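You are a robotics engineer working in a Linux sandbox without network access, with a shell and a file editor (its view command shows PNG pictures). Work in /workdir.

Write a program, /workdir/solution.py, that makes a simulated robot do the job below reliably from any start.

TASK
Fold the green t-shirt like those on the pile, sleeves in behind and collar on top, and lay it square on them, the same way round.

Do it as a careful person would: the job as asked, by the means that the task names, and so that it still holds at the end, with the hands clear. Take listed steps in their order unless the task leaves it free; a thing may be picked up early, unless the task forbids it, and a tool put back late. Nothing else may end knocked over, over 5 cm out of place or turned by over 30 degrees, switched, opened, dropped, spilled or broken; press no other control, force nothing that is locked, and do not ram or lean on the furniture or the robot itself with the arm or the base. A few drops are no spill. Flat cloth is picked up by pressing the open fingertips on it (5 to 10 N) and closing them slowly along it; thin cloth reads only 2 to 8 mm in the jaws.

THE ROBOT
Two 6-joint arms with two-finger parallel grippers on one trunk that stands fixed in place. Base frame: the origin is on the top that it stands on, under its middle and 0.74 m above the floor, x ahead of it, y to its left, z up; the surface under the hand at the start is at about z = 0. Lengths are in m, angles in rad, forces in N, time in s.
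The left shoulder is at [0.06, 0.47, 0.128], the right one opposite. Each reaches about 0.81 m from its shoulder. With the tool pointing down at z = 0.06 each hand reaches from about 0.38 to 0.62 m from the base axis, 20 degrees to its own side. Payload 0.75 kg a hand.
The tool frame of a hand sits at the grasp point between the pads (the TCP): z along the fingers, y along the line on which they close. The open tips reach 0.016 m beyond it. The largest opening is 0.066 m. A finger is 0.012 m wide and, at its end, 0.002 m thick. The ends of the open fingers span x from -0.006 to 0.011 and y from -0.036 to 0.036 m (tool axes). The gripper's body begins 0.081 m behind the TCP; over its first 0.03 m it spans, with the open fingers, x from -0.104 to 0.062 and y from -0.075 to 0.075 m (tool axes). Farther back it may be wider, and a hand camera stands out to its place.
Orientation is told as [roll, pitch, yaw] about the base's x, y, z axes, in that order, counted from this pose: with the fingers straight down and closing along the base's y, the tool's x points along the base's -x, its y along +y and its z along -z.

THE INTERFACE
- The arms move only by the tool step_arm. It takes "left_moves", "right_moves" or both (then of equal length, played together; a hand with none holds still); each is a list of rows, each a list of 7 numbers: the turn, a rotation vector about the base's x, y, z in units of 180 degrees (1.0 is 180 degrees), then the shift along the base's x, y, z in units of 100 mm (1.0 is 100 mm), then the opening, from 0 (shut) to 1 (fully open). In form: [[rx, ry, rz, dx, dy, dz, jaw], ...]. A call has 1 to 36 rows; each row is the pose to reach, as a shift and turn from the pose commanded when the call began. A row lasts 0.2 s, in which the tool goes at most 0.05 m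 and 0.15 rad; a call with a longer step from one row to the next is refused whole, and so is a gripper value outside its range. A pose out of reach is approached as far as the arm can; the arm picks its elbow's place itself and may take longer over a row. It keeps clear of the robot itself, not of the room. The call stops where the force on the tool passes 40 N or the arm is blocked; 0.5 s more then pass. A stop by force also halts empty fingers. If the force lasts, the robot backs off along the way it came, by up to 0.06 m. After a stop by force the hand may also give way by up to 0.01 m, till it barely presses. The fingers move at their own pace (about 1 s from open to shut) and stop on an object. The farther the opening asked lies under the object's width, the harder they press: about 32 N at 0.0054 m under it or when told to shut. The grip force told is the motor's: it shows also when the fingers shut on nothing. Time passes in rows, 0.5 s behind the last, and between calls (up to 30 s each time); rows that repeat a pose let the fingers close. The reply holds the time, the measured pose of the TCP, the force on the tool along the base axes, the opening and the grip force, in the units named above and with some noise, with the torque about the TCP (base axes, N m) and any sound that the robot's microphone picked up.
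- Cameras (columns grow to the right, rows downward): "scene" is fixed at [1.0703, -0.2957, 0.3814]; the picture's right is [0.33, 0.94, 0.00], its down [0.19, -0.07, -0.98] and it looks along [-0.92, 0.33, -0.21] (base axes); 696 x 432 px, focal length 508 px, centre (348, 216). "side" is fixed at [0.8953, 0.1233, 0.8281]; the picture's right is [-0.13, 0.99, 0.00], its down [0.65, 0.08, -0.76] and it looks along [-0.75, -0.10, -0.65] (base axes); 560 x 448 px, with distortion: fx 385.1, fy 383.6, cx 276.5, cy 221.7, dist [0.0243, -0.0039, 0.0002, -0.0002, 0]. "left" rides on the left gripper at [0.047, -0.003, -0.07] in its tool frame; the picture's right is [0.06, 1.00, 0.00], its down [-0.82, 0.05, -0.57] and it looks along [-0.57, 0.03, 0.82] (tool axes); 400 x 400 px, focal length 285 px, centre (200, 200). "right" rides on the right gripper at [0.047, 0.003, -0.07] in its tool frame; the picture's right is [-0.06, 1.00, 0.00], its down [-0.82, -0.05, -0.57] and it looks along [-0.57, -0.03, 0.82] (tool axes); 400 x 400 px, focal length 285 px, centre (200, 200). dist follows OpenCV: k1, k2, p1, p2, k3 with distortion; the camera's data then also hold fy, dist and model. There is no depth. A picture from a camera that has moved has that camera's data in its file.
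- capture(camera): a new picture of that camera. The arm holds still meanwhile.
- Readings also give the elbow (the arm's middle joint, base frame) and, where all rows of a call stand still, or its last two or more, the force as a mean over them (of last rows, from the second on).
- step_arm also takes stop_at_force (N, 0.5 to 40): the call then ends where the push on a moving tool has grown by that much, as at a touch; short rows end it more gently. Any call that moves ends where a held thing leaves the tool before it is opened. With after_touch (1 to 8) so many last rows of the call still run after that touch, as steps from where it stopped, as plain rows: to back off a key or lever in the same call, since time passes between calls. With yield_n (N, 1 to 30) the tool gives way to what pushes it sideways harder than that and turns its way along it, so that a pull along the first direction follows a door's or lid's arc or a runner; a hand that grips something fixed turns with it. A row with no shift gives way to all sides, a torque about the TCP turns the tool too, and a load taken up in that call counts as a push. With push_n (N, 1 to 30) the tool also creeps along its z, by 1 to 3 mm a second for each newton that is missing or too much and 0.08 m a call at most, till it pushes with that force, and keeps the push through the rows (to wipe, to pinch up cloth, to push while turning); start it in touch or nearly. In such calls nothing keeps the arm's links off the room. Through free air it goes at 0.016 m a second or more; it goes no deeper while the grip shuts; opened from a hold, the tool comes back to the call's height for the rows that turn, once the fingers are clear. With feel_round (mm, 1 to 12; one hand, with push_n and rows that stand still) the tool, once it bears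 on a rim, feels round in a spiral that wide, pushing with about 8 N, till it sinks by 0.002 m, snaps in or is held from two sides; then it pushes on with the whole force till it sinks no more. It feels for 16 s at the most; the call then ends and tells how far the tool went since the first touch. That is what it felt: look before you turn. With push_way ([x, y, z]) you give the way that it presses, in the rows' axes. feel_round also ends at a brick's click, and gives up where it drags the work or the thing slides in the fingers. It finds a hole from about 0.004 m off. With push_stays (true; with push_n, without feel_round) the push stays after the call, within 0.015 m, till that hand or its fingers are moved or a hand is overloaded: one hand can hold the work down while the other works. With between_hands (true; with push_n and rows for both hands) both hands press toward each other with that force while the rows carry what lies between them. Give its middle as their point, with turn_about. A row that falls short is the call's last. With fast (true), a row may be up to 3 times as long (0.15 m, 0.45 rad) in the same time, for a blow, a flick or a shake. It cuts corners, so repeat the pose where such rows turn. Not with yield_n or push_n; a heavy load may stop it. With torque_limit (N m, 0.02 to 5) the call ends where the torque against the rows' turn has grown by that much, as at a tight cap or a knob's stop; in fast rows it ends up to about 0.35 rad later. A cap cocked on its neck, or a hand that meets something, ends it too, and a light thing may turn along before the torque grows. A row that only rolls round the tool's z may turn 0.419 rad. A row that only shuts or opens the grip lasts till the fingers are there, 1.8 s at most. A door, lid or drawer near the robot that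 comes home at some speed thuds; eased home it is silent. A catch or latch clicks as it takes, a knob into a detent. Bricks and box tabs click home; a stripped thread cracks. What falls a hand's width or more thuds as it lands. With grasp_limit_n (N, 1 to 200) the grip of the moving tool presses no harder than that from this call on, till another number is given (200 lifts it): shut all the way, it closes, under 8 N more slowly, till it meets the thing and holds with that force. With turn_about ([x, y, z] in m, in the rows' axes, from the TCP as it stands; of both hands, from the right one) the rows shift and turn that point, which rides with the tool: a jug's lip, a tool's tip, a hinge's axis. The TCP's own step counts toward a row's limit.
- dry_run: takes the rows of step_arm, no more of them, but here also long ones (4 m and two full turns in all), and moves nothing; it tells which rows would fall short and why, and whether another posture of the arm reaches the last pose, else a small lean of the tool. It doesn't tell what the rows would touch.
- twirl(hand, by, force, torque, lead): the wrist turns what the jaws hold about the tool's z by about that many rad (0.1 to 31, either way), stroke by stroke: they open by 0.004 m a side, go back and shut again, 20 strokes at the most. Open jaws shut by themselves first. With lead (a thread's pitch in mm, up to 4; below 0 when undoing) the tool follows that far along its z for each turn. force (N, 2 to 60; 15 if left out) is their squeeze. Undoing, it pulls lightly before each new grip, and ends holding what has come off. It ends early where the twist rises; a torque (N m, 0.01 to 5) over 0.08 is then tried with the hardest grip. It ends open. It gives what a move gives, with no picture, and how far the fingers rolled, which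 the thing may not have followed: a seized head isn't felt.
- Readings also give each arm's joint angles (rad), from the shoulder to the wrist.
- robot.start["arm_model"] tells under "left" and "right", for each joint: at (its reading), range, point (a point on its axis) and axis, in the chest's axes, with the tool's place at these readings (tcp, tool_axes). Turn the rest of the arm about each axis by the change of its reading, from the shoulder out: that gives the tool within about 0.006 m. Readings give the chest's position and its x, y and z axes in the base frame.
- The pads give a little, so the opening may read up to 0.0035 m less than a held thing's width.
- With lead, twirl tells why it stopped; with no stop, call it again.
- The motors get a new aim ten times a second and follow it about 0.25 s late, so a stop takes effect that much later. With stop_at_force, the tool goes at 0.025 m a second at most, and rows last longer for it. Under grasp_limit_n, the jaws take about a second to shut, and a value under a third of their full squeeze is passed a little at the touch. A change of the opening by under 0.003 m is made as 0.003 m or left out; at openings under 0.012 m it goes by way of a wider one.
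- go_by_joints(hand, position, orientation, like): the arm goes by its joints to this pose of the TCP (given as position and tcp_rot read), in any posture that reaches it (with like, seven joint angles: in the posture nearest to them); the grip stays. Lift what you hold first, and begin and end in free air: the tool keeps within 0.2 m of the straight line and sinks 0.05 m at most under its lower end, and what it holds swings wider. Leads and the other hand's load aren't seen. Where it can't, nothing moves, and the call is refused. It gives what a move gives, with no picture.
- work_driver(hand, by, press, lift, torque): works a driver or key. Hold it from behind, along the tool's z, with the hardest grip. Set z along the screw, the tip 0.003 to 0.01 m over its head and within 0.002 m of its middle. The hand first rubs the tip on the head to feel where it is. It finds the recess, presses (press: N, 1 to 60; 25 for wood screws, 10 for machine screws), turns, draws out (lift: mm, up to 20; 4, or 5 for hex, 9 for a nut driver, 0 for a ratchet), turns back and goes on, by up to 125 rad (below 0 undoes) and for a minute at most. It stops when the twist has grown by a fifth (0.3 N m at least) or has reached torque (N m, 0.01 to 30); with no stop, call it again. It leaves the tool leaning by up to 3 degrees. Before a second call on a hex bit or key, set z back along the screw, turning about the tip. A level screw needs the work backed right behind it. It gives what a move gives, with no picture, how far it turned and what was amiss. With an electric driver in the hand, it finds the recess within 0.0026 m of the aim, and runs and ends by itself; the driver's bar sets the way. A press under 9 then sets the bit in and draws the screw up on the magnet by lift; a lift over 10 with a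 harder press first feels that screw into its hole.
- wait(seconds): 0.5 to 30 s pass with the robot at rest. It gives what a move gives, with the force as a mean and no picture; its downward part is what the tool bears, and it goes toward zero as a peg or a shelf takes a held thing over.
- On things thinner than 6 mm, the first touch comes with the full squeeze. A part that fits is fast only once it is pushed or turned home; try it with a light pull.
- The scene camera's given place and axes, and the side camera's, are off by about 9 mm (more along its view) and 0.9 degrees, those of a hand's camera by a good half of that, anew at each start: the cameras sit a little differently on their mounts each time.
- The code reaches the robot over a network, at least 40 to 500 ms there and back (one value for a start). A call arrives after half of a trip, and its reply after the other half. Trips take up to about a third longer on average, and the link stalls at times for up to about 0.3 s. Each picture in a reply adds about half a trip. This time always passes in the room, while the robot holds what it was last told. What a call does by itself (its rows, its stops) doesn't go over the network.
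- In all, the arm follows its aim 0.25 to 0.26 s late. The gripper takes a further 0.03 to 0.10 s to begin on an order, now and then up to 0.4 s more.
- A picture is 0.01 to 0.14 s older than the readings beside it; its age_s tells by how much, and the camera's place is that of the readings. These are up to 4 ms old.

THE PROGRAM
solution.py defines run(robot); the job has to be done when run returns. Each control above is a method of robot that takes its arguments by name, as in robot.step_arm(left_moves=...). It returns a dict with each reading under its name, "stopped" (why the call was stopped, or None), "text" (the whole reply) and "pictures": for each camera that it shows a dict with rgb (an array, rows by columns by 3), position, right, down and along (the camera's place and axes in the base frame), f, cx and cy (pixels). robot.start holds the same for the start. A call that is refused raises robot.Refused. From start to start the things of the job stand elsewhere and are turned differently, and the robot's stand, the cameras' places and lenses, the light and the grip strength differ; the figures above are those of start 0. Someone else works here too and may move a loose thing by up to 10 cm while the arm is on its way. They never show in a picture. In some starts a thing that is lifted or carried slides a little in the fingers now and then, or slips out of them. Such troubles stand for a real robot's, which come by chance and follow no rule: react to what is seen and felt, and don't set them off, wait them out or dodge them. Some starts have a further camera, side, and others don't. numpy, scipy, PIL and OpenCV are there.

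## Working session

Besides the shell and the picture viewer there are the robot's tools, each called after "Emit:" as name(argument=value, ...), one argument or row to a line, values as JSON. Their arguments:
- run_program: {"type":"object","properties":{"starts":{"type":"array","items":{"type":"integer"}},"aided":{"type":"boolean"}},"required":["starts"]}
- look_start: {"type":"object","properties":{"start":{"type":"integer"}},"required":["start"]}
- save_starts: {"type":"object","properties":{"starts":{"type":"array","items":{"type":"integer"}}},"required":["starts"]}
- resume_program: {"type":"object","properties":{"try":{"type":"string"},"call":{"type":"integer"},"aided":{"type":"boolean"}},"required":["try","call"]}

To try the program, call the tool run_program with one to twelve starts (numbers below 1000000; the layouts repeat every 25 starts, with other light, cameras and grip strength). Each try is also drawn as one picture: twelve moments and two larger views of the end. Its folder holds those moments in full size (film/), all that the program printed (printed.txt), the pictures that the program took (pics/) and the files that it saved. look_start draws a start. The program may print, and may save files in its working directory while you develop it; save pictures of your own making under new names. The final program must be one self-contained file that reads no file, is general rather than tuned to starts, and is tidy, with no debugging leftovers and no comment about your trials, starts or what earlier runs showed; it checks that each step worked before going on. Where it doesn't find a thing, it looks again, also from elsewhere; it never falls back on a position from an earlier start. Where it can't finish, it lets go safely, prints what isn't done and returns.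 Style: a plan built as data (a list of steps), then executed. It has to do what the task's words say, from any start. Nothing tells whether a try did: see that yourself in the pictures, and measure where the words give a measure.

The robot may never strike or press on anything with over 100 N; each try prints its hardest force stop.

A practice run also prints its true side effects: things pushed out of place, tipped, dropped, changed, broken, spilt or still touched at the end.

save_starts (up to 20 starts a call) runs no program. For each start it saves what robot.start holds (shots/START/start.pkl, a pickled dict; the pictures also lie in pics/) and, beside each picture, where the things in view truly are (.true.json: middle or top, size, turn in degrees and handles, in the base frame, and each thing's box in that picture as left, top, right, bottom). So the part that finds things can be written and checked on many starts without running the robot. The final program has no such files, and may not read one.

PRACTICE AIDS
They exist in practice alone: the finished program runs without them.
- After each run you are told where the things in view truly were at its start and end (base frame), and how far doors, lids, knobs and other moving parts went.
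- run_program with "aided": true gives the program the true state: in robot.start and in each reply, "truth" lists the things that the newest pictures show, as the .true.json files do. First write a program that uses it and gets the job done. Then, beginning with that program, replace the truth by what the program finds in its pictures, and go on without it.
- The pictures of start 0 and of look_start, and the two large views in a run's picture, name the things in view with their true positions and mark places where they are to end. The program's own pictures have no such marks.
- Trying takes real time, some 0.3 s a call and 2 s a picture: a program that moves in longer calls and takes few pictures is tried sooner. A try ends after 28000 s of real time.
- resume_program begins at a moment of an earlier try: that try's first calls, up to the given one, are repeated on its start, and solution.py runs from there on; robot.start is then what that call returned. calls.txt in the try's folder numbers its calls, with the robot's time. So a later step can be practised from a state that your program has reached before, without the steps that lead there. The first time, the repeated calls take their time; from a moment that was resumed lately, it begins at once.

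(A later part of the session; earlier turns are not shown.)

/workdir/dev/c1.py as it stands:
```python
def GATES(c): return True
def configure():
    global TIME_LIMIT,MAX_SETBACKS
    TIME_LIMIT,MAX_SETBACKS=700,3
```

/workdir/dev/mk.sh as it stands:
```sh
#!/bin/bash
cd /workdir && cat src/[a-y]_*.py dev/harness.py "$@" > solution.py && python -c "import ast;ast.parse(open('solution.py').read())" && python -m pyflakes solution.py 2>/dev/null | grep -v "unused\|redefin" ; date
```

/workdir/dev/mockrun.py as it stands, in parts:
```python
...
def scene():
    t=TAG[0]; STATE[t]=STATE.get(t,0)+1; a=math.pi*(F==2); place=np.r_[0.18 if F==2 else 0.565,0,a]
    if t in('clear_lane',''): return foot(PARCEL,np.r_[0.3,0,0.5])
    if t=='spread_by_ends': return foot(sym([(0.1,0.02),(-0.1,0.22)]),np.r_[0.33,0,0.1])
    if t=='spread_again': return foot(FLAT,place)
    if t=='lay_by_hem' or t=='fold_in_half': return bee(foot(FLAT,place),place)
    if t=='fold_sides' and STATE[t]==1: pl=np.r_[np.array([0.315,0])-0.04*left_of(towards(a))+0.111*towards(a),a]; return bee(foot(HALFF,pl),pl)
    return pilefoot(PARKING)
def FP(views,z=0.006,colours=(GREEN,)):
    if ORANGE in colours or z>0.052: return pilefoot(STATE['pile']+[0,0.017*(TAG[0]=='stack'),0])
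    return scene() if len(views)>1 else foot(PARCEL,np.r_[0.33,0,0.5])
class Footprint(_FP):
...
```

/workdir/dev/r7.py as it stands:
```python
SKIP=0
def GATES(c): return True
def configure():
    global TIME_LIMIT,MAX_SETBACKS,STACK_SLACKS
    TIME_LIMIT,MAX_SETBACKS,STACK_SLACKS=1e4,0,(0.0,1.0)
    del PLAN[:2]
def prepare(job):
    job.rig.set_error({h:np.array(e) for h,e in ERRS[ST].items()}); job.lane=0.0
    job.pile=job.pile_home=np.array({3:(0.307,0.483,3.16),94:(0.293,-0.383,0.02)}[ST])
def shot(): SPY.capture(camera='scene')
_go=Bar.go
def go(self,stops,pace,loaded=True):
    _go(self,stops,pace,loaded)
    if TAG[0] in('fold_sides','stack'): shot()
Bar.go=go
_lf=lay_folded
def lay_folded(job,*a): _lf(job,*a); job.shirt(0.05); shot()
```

```bash
cd /workdir && sed -i "s/foot(sym(\[(0.1,0.02),(-0.1,0.22)\]),np.r_\[0.33,0,0.1\])/foot(sym([(0.13,0.08),(-0.13,0.24)]),np.r_[0.33,0,0.1])/" dev/mockrun.py && dev/mk.sh dev/e8.py dev/c1.py && (timeout 250 python dev/mockrun.py 1; grep -v "^  #\|off(mm)" tmp/log.txt | cut -c1-220 | head -70)
```

```text
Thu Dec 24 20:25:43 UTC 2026
>> clear_lane
SHIRT #3 t=3.5 area 0.044 bee 0.0000 misfit 0.277 L 0.199 up -0.80 hem [0.254 0.084] edges [0.097 0.14  0.    0.111 0.    0.   ] open False face 0
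>> spread_by_ends 2
SHIRT #41 t=77.89999999999999 area 0.085 bee 0.0000 misfit 0.125 L 0.334 up -1.88 hem [0.314 0.159] edges [0.189 0.055 0.191 0.102 0.152 0.139] open False face -1
>> lay_by_hem True
HEMLAY (0.145, array([1., 0.])) True
SHIRT #52 t=102.39999999999999 area 0.141 bee 0.0030 misfit 0.036 L 0.421 up 0.00 hem [0.144 0.   ] edges [0.238 0.24  0.152 0.152 0.152 0.152] open True face 1
>> fold_in_half
SHIRT #52 t=102.39999999999999 area 0.044 bee 0.0000 misfit 0.277 L 0.199 up -0.80 hem [0.284 0.084] edges [0.097 0.14  0.    0.111 0.    0.   ] open False face 0
DEMAND failed: the shirt no longer lies flat
!! fold_in_half Trouble('the shirt no longer lies flat')
setback in 'fold its lower half behind': the shirt no longer lies flat
>> clear_lane
SHIRT #52 t=102.39999999999999 area 0.044 bee 0.0000 misfit 0.277 L 0.199 up -0.80 hem [0.284 0.084] edges [0.097 0.14  0.    0.111 0.    0.   ] open False face 0
>> spread_by_ends 2
SHIRT #90 t=176.80000000000007 area 0.085 bee 0.0000 misfit 0.125 L 0.334 up -1.88 hem [0.314 0.159] edges [0.189 0.055 0.191 0.102 0.152 0.139] open False face -1
>> lay_by_hem True
HEMLAY (0.145, array([1., 0.])) True
SHIRT #101 t=201.3000000000001 area 0.141 bee 0.0030 misfit 0.036 L 0.421 up 0.00 hem [0.144 0.   ] edges [0.238 0.24  0.152 0.152 0.152 0.152] open True face 1
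>> fold_in_half
SHIRT #101 t=201.3000000000001 area 0.044 bee 0.0000 misfit 0.277 L 0.199 up -0.80 hem [0.284 0.084] edges [0.097 0.14  0.    0.111 0.    0.   ] open False face 0
DEMAND failed: the shirt no longer lies flat
!! fold_in_half Trouble('the shirt no longer lies flat')
setback in 'fold its lower half behind': the shirt no longer lies flat
>> clear_lane
SHIRT #101 t=201.3000000000001 area 0.044 bee 0.0000 misfit 0.277 L 0.199 up -0.80 hem [0.284 0.084] edges [0.097 0.14  0.    0.111 0.    0.   ] open False face 0
>> spread_by_ends 2
SHIRT #139 t=275.69999999999993 area 0.085 bee 0.0000 misfit 0.125 L 0.334 up -1.88 hem [0.314 0.159] edges [0.189 0.055 0.191 0.102 0.152 0.139] open False face -1
>> lay_by_hem True
HEMLAY (0.145, array([1., 0.])) True
SHIRT #150 t=300.19999999999993 area 0.141 bee 0.0030 misfit 0.036 L 0.421 up 0.00 hem [0.144 0.   ] edges [0.238 0.24  0.152 0.152 0.152 0.152] open True face 1
>> fold_in_half
SHIRT #150 t=300.19999999999993 area 0.044 bee 0.0000 misfit 0.277 L 0.199 up -0.80 hem [0.284 0.084] edges [0.097 0.14  0.    0.111 0.    0.   ] open False face 0
DEMAND failed: the shirt no longer lies flat
!! fold_in_half Trouble('the shirt no longer lies flat')
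setback in 'fold its lower half behind': the shirt no longer lies flat
>> clear_lane
SHIRT #150 t=300.19999999999993 area 0.044 bee 0.0000 misfit 0.277 L 0.199 up -0.80 hem [0.284 0.084] edges [0.097 0.14  0.    0.111 0.    0.   ] open False face 0
>> spread_by_ends 2
SHIRT #188 t=374.5999999999996 area 0.085 bee 0.0000 misfit 0.125 L 0.334 up -1.88 hem [0.314 0.159] edges [0.189 0.055 0.191 0.102 0.152 0.139] open False face -1
>> lay_by_hem True
HEMLAY (0.145, array([1., 0.])) True
SHIRT #199 t=399.0999999999996 area 0.141 bee 0.0030 misfit 0.036 L 0.421 up 0.00 hem [0.144 0.   ] edges [0.238 0.24  0.152 0.152 0.152 0.152] open True face 1
>> fold_in_half
SHIRT #199 t=399.0999999999996 area 0.044 bee 0.0000 misfit 0.277 L 0.199 up -0.80 hem [0.284 0.084] edges [0.097 0.14  0.    0.111 0.    0.   ] open False face 0
DEMAND failed: the shirt no longer lies flat
!! fold_in_half Trouble('the shirt no longer lies flat')
setback in 'fold its lower half behind': the shirt no longer lies flat
not done: clear the space between the arms
not done: lay the shirt flat, face up
not done: fold its lower half behind
not done: fold its sides and sleeves behind
not done: slide the pile between the arms
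not done: lay the shirt on the pile
not done: slide the pile back to its place
not done: take the hands clear
END 399.0999999999996 3.631165027618408
   SLABS []
```

```bash
cd /workdir && sed -i "s/    return scene() if len(views)>1 else foot(PARCEL,np.r_\[0.33,0,0.5\])/    f=scene() if len(views)>1 else foot(PARCEL,np.r_[0.33,0,0.5]); f.views=views; return f/" dev/mockrun.py && for k in 1 2; do timeout 250 python dev/mockrun.py $k; grep -v "^  #\|off(mm)" tmp/log.txt | cut -c1-220 | head -70; done
```

```text
>> clear_lane
SHIRT #3 t=3.5 area 0.044 bee 0.0000 misfit 0.277 L 0.199 up -0.80 hem [0.254 0.084] edges [0.097 0.14  0.    0.111 0.    0.   ] open False face 0
>> spread_by_ends 2
SHIRT #41 t=77.89999999999999 area 0.085 bee 0.0000 misfit 0.125 L 0.334 up -1.88 hem [0.314 0.159] edges [0.189 0.055 0.191 0.102 0.152 0.139] open False face -1
>> lay_by_hem True
HEMLAY (0.145, array([1., 0.])) True
SHIRT #52 t=102.39999999999999 area 0.141 bee 0.0030 misfit 0.036 L 0.421 up 0.00 hem [0.144 0.   ] edges [0.238 0.24  0.152 0.152 0.152 0.152] open True face 1
>> fold_in_half
SHIRT #52 t=102.39999999999999 area 0.141 bee 0.0030 misfit 0.036 L 0.421 up 0.00 hem [0.144 0.   ] edges [0.238 0.24  0.152 0.152 0.152 0.152] open True face 1
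>> pinch_crease 0.0 0.04 [0. 1.] [ 0.315 -0.04 ]
CREASE gaps 0.003 0.003 width 0.292 spin -0.00 {'left': np.float64(0.0), 'right': np.float64(0.0)}
>> fold_sides
SHIRT #63 t=125.09999999999998 area 0.076 bee 0.0030 misfit 0.217 L 0.220 up 2.46 hem [ 0.374 -0.119] edges [0.158 0.174 0.163 0.069 0.    0.   ] open False face 1
>> half_layout [1. 0.]
HALF L 0.221 [ 0.425 -0.04   0.   ] edges [0.152 0.152 0.22  0.22 ] top [-0.015 -0.015] bee [-0.139 -0.   ]
>> pinch_crease 0.0 0.048 [0. 1.] [0.585 0.   ]
CREASE gaps 0.003 0.003 width 0.176 spin 1.57 {'left': np.float64(0.15), 'right': np.float64(0.35)}
>> fetch_pile
SHIRT #74 t=151.6 area 0.043 bee 0.0030 misfit 0.275 L 0.198 up -2.86 hem [0.68 0.  ] edges [0.096 0.142 0.    0.11  0.    0.   ] open False face 1
>> see_pile [ 0.293 -0.383  0.002] False
SEEN [ 0.293 -0.383  0.002] miss [0. 0.]
   SLABS []
>> shove right [-0.041  0.999]
PUSH right lean 0.35 [ 0.286 -0.518] [ 0.317 -0.1  ]
>> see_pile [0.32  0.    0.041] False
SEEN [ 0.32  -0.     0.014] miss [-0. -0.]
   SLABS []
>> stack
SHIRT #86 t=175.19999999999996 area 0.043 bee 0.0030 misfit 0.275 L 0.198 up -2.86 hem [0.68 0.  ] edges [0.096 0.142 0.    0.11  0.    0.   ] open False face 1
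>> parcel_layout [0. 1.]
PARCEL L 0.226 [0.583 0.113 1.588] box (array([0.583, 0.   , 1.588]), array([0.113, 0.096]), np.float64(0.0030143375053752475)) edges [0.093 0.097 0.096 0.094] bee [-0.143 -0.   ]
>> pinch_crease 0.0 0.048 [1.    0.014] [ 0.32 -0.  ]
CREASE gaps 0.003 0.003 width 0.194 spin -1.56 {'left': np.float64(0.15), 'right': np.float64(0.35)}
SHIRT #97 t=202.89999999999998 area 0.043 bee 0.0030 misfit 0.277 L 0.198 up -1.25 hem [0.316 0.112] edges [0.097 0.141 0.    0.111 0.    0.   ] open False face 1
>> parcel_layout [1.    0.014]
PARCEL L 0.226 [0.433 0.018 0.014] box (array([0.32 , 0.017, 0.014]), array([0.113, 0.096]), np.float64(0.002171983180463327)) edges [0.097 0.093 0.095 0.097] bee [-0.143 -0.   ]
>> stack_errors [ 0.32  -0.     0.014]
STACKERR [ -3.  -1.  -1.  -4.  19.  17. -17. -15.] pile [ 0.32  -0.     0.014]
   SLABS []
SHIRT #97 t=202.89999999999998 area 0.043 bee 0.0030 misfit 0.277 L 0.198 up -1.25 hem [0.316 0.112] edges [0.097 0.141 0.    0.111 0.    0.   ] open False face 1
>> parcel_layout [1.    0.014]
PARCEL L 0.226 [0.433 0.018 0.014] box (array([0.32 , 0.017, 0.014]), array([0.113, 0.096]), np.float64(0.002171983180463327)) edges [0.097 0.093 0.095 0.097] bee [-0.143 -0.   ]
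>> pinch_crease 0.042 0.048 [1.    0.014] [ 0.32 -0.  ]
CREASE gaps 0.003 0.003 width 0.196 spin -0.03 {'left': np.float64(0.15), 'right': np.float64(0.15)}
SHIRT #108 t=225.8 area 0.043 bee 0.0030 misfit 0.277 L 0.198 up -1.25 hem [0.316 0.112] edges [0.097 0.141 0.    0.111 0.    0.   ] open False face 1
>> parcel_layout [1.    0.014]
PARCEL L 0.226 [0.433 0.018 0.014] box (array([0.32 , 0.017, 0.014]), array([0.113, 0.096]), np.float64(0.002171983180463327)) edges [0.097 0.093 0.095 0.097] bee [-0.143 -0.   ]
>> stack_errors [ 0.32  -0.     0.014]
STACKERR [ -3.  -1.  -1.  -4.  19.  17. -17. -15.] pile [ 0.32  -0.     0.014]
   SLABS []
SHIRT #108 t=225.8 area 0.043 bee 0.0030 misfit 0.277 L 0.198 up -1.25 hem [0.316 0.112] edges [0.097 0.141 0.    0.111 0.    0.   ] open False face 1
>> parcel_layout [1.    0.014]
PARCEL L 0.226 [0.433 0.018 0.014] box (array([0.32 , 0.017, 0.014]), array([0.113, 0.096]), np.float64(0.002171983180463327)) edges [0.097 0.093 0.095 0.097] bee [-0.143 -0.   ]
>> pinch_crease 0.042 0.048 [1.    0.014] [ 0.32 -0.  ]
CREASE gaps 0.003 0.003 width 0.196 spin -0.03 {'left': np.float64(0.15), 'right': np.float64(0.15)}
SHIRT #119 t=248.70000000000005 area 0.043 bee 0.0030 misfit 0.277 L 0.198 up -1.25 hem [0.316 0.112] edges [0.097 0.141 0.    0.111 0.    0.   ] open False face 1
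>> parcel_layout [1.    0.014]
PARCEL L 0.226 [0.433 0.018 0.014] box (array([0.32 , 0.017, 0.014]), array([0.113, 0.096]), np.float64(0.002171983180463327)) edges [0.097 0.093 0.095 0.097] bee [-0.143 -0.   ]
>> stack_errors [ 0.32  -0.     0.014]
STACKERR [ -3.  -1.  -1.  -4.  19.  17. -17. -15.] pile [ 0.32  -0.     0.014]
   SLABS []
SHIRT #119 t=248.70000000000005 area 0.043 bee 0.0030 misfit 0.277 L 0.198 up -1.25 hem [0.316 0.112] edges [0.097 0.141 0.    0.111 0.    0.   ] open False face 1
>> parcel_layout [1.    0.014]
PARCEL L 0.226 [0.433 0.018 0.014] box (array([0.32 , 0.017, 0.014]), array([0.113, 0.096]), np.float64(0.002171983180463327)) edges [0.097 0.093 0.095 0.097] bee [-0.143 -0.   ]
>> pinch_crease 0.042 0.048 [1.    0.014] [ 0.32 -0.  ]
CREASE gaps 0.003 0.003 width 0.196 spin -0.03 {'left': np.float64(0.15), 'right': np.float64(0.15)}
SHIRT #130 t=271.6 area 0.043 bee 0.0030 misfit 0.277 L 0.198 up -1.25 hem [0.316 0.112] edges [0.097 0.141 0.    0.111 0.    0.   ] open False face 1
>> parcel_layout [1.    0.014]
PARCEL L 0.226 [0.433 0.018 0.014] box (array([0.32 , 0.017, 0.014]), array([0.113, 0.096]), np.float64(0.002171983180463327)) edges [0.097 0.093 0.095 0.097] bee [-0.143 -0.   ]
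>> stack_errors [ 0.32  -0.     0.014]
>> clear_lane
SHIRT #3 t=3.5 area 0.044 bee 0.0000 misfit 0.277 L 0.199 up -0.80 hem [0.254 0.084] edges [0.097 0.14  0.    0.111 0.    0.   ] open False face 0
>> spread_by_ends 2
SHIRT #40 t=76.99999999999999 area 0.085 bee 0.0000 misfit 0.125 L 0.334 up -1.88 hem [0.314 0.159] edges [0.189 0.055 0.191 0.102 0.152 0.139] open False face -1
>> lay_by_hem True
HEMLAY (0.145, array([1., 0.])) True
SHIRT #51 t=101.49999999999999 area 0.141 bee 0.0030 misfit 0.031 L 0.419 up 3.14 hem [0.6 0. ] edges [0.24  0.238 0.152 0.152 0.152 0.152] open True face 1
>> fold_in_half
SHIRT #51 t=101.49999999999999 area 0.141 bee 0.0030 misfit 0.031 L 0.419 up 3.14 hem [0.6 0. ] edges [0.24  0.238 0.152 0.152 0.152 0.152] open True face 1
>> pinch_crease 0.0 0.04 [0. 1.] [0.315 0.04 ]
CREASE gaps 0.003 0.003 width 0.292 spin 0.00 {'left': np.float64(0.0), 'right': np.float64(0.0)}
>> fold_sides
SHIRT #62 t=124.19999999999997 area 0.076 bee 0.0030 misfit 0.216 L 0.217 up 0.68 hem [ 0.258 -0.034] edges [0.172 0.159 0.068 0.166 0.    0.   ] open False face 1
>> half_layout [-1. -0.]
HALF L 0.222 [ 0.204  0.04  -3.142] edges [0.152 0.152 0.22  0.22 ] top [-0.016 -0.016] bee [-0.14 -0.  ]
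>> pinch_crease 0.0 0.048 [0. 1.] [0.585 0.   ]
CREASE gaps 0.003 0.003 width 0.176 spin -1.57 {'left': np.float64(0.35), 'right': np.float64(0.15)}
>> fetch_pile
SHIRT #73 t=150.29999999999998 area 0.043 bee 0.0030 misfit 0.275 L 0.198 up -2.86 hem [0.68 0.  ] edges [0.096 0.142 0.    0.11  0.    0.   ] open False face 1
>> see_pile [ 0.307  0.483 -3.14 ] False
SEEN [ 0.307  0.483 -3.14 ] miss [0. 0.]
   SLABS []
>> shove left [-0.041 -0.999]
PUSH left lean 0.35 [0.303 0.618] [0.321 0.1  ]
>> see_pile [0.32  0.    3.101] False
SEEN [ 0.32  -0.     3.066] miss [-0. -0.]
   SLABS []
>> stack
SHIRT #86 t=178.19999999999996 area 0.043 bee 0.0030 misfit 0.275 L 0.198 up -2.86 hem [0.68 0.  ] edges [0.096 0.142 0.    0.11  0.    0.   ] open False face 1
>> parcel_layout [0. 1.]
PARCEL L 0.226 [0.583 0.113 1.588] box (array([0.583, 0.   , 1.588]), array([0.113, 0.096]), np.float64(0.0030143375053752475)) edges [0.093 0.097 0.096 0.094] bee [-0.143 -0.   ]
>> pinch_crease 0.0 0.048 [-0.997  0.076] [ 0.32 -0.  ]
CREASE gaps 0.003 0.003 width 0.194 spin 1.49 {'left': np.float64(0.35), 'right': np.float64(0.15)}
SHIRT #97 t=205.7 area 0.043 bee 0.0030 misfit 0.276 L 0.198 up -1.90 hem [0.324 0.112] edges [0.141 0.097 0.111 0.    0.    0.   ] open False face 1
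>> parcel_layout [-0.997  0.076]
PARCEL L 0.226 [0.207 0.018 3.127] box (array([0.32 , 0.017, 3.127]), array([0.113, 0.096]), np.float64(0.0021631087435299706)) edges [0.093 0.097 0.097 0.095] bee [-0.143 -0.   ]
>> stack_errors [ 0.32  -0.     3.066]
STACKERR [ -2.   1.  -1.  -5. -12. -19.  15.  22.] pile [ 0.32  -0.     3.066]
   SLABS []
SHIRT #97 t=205.7 area 0.043 bee 0.0030 misfit 0.276 L 0.198 up -1.90 hem [0.324 0.112] edges [0.141 0.097 0.111 0.    0.    0.   ] open False face 1
>> parcel_layout [-0.997  0.076]
PARCEL L 0.226 [0.207 0.018 3.127] box (array([0.32 , 0.017, 3.127]), array([0.113, 0.096]), np.float64(0.0021631087435299706)) edges [0.093 0.097 0.097 0.095] bee [-0.143 -0.   ]
>> pinch_crease 0.042 0.048 [-0.997  0.076] [ 0.32 -0.  ]
CREASE gaps 0.003 0.003 width 0.196 spin -0.04 {'left': np.float64(0.15), 'right': np.float64(0.15)}
SHIRT #108 t=228.60000000000002 area 0.043 bee 0.0030 misfit 0.276 L 0.198 up -1.90 hem [0.324 0.112] edges [0.141 0.097 0.111 0.    0.    0.   ] open False face 1
>> parcel_layout [-0.997  0.076]
PARCEL L 0.226 [0.207 0.018 3.127] box (array([0.32 , 0.017, 3.127]), array([0.113, 0.096]), np.float64(0.0021631087435299706)) edges [0.093 0.097 0.097 0.095] bee [-0.143 -0.   ]
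>> stack_errors [ 0.32  -0.     3.066]
STACKERR [ -2.   1.  -1.  -5. -12. -19.  15.  22.] pile [ 0.32  -0.     3.066]
   SLABS []
SHIRT #108 t=228.60000000000002 area 0.043 bee 0.0030 misfit 0.276 L 0.198 up -1.90 hem [0.324 0.112] edges [0.141 0.097 0.111 0.    0.    0.   ] open False face 1
>> parcel_layout [-0.997  0.076]
PARCEL L 0.226 [0.207 0.018 3.127] box (array([0.32 , 0.017, 3.127]), array([0.113, 0.096]), np.float64(0.0021631087435299706)) edges [0.093 0.097 0.097 0.095] bee [-0.143 -0.   ]
>> pinch_crease 0.042 0.048 [-0.997  0.076] [ 0.32 -0.  ]
CREASE gaps 0.003 0.003 width 0.196 spin -0.04 {'left': np.float64(0.15), 'right': np.float64(0.15)}
SHIRT #119 t=251.50000000000006 area 0.043 bee 0.0030 misfit 0.276 L 0.198 up -1.90 hem [0.324 0.112] edges [0.141 0.097 0.111 0.    0.    0.   ] open False face 1
>> parcel_layout [-0.997  0.076]
PARCEL L 0.226 [0.207 0.018 3.127] box (array([0.32 , 0.017, 3.127]), array([0.113, 0.096]), np.float64(0.0021631087435299706)) edges [0.093 0.097 0.097 0.095] bee [-0.143 -0.   ]
>> stack_errors [ 0.32  -0.     3.066]
STACKERR [ -2.   1.  -1.  -5. -12. -19.  15.  22.] pile [ 0.32  -0.     3.066]
   SLABS []
SHIRT #119 t=251.50000000000006 area 0.043 bee 0.0030 misfit 0.276 L 0.198 up -1.90 hem [0.324 0.112] edges [0.141 0.097 0.111 0.    0.    0.   ] open False face 1
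>> parcel_layout [-0.997  0.076]
PARCEL L 0.226 [0.207 0.018 3.127] box (array([0.32 , 0.017, 3.127]), array([0.113, 0.096]), np.float64(0.0021631087435299706)) edges [0.093 0.097 0.097 0.095] bee [-0.143 -0.   ]
>> pinch_crease 0.042 0.048 [-0.997  0.076] [ 0.32 -0.  ]
CREASE gaps 0.003 0.003 width 0.196 spin -0.04 {'left': np.float64(0.15), 'right': np.float64(0.15)}
SHIRT #130 t=274.40000000000003 area 0.043 bee 0.0030 misfit 0.276 L 0.198 up -1.90 hem [0.324 0.112] edges [0.141 0.097 0.111 0.    0.    0.   ] open False face 1
>> parcel_layout [-0.997  0.076]
PARCEL L 0.226 [0.207 0.018 3.127] box (array([0.32 , 0.017, 3.127]), array([0.113, 0.096]), np.float64(0.0021631087435299706)) edges [0.093 0.097 0.097 0.095] bee [-0.143 -0.   ]
>> stack_errors [ 0.32  -0.     3.066]
```

```bash
cd /workdir && dev/mk.sh dev/err.py dev/e8.py dev/r7.py
```

```text
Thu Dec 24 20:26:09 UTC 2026
```

Emit:
resume_program(
  try="019_start3",
  call=111,
  aided=true,
)

```text
start 3: the program ran to its end; ended at 551 s after 145 calls; force stops 2, the hardest at 40 N; side effects: shirt pile was pushed out of place; picture: runs/024_start3/film.png
truly, at the start (base frame, m): green t-shirt middle [0.324, -0.153, 0.029], its own corners (two of the hem, then the upper outer ends) [[0.372, -0.141, 0.001], [0.324, -0.14, 0.001], [0.27, -0.075, 0.002], [0.345, -0.254, 0.005]], the middle of its top edge [0.273, -0.176, 0.002], 21% lying open; folded t-shirt middle [0.307, 0.483, 0.031], turned 91.0 degrees; folded t-shirt middle [0.309, 0.48, 0.01], turned 89.0 degrees
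truly, at the end (base frame, m): green t-shirt middle [0.328, 0.039, 0.05], its own corners (two of the hem, then the upper outer ends) [[0.351, 0.074, 0.049], [0.361, 0.049, 0.043], [0.318, 0.076, 0.048], [0.235, 0.082, 0.045]], the middle of its top edge [0.185, 0.012, 0.041], 35% lying open
```

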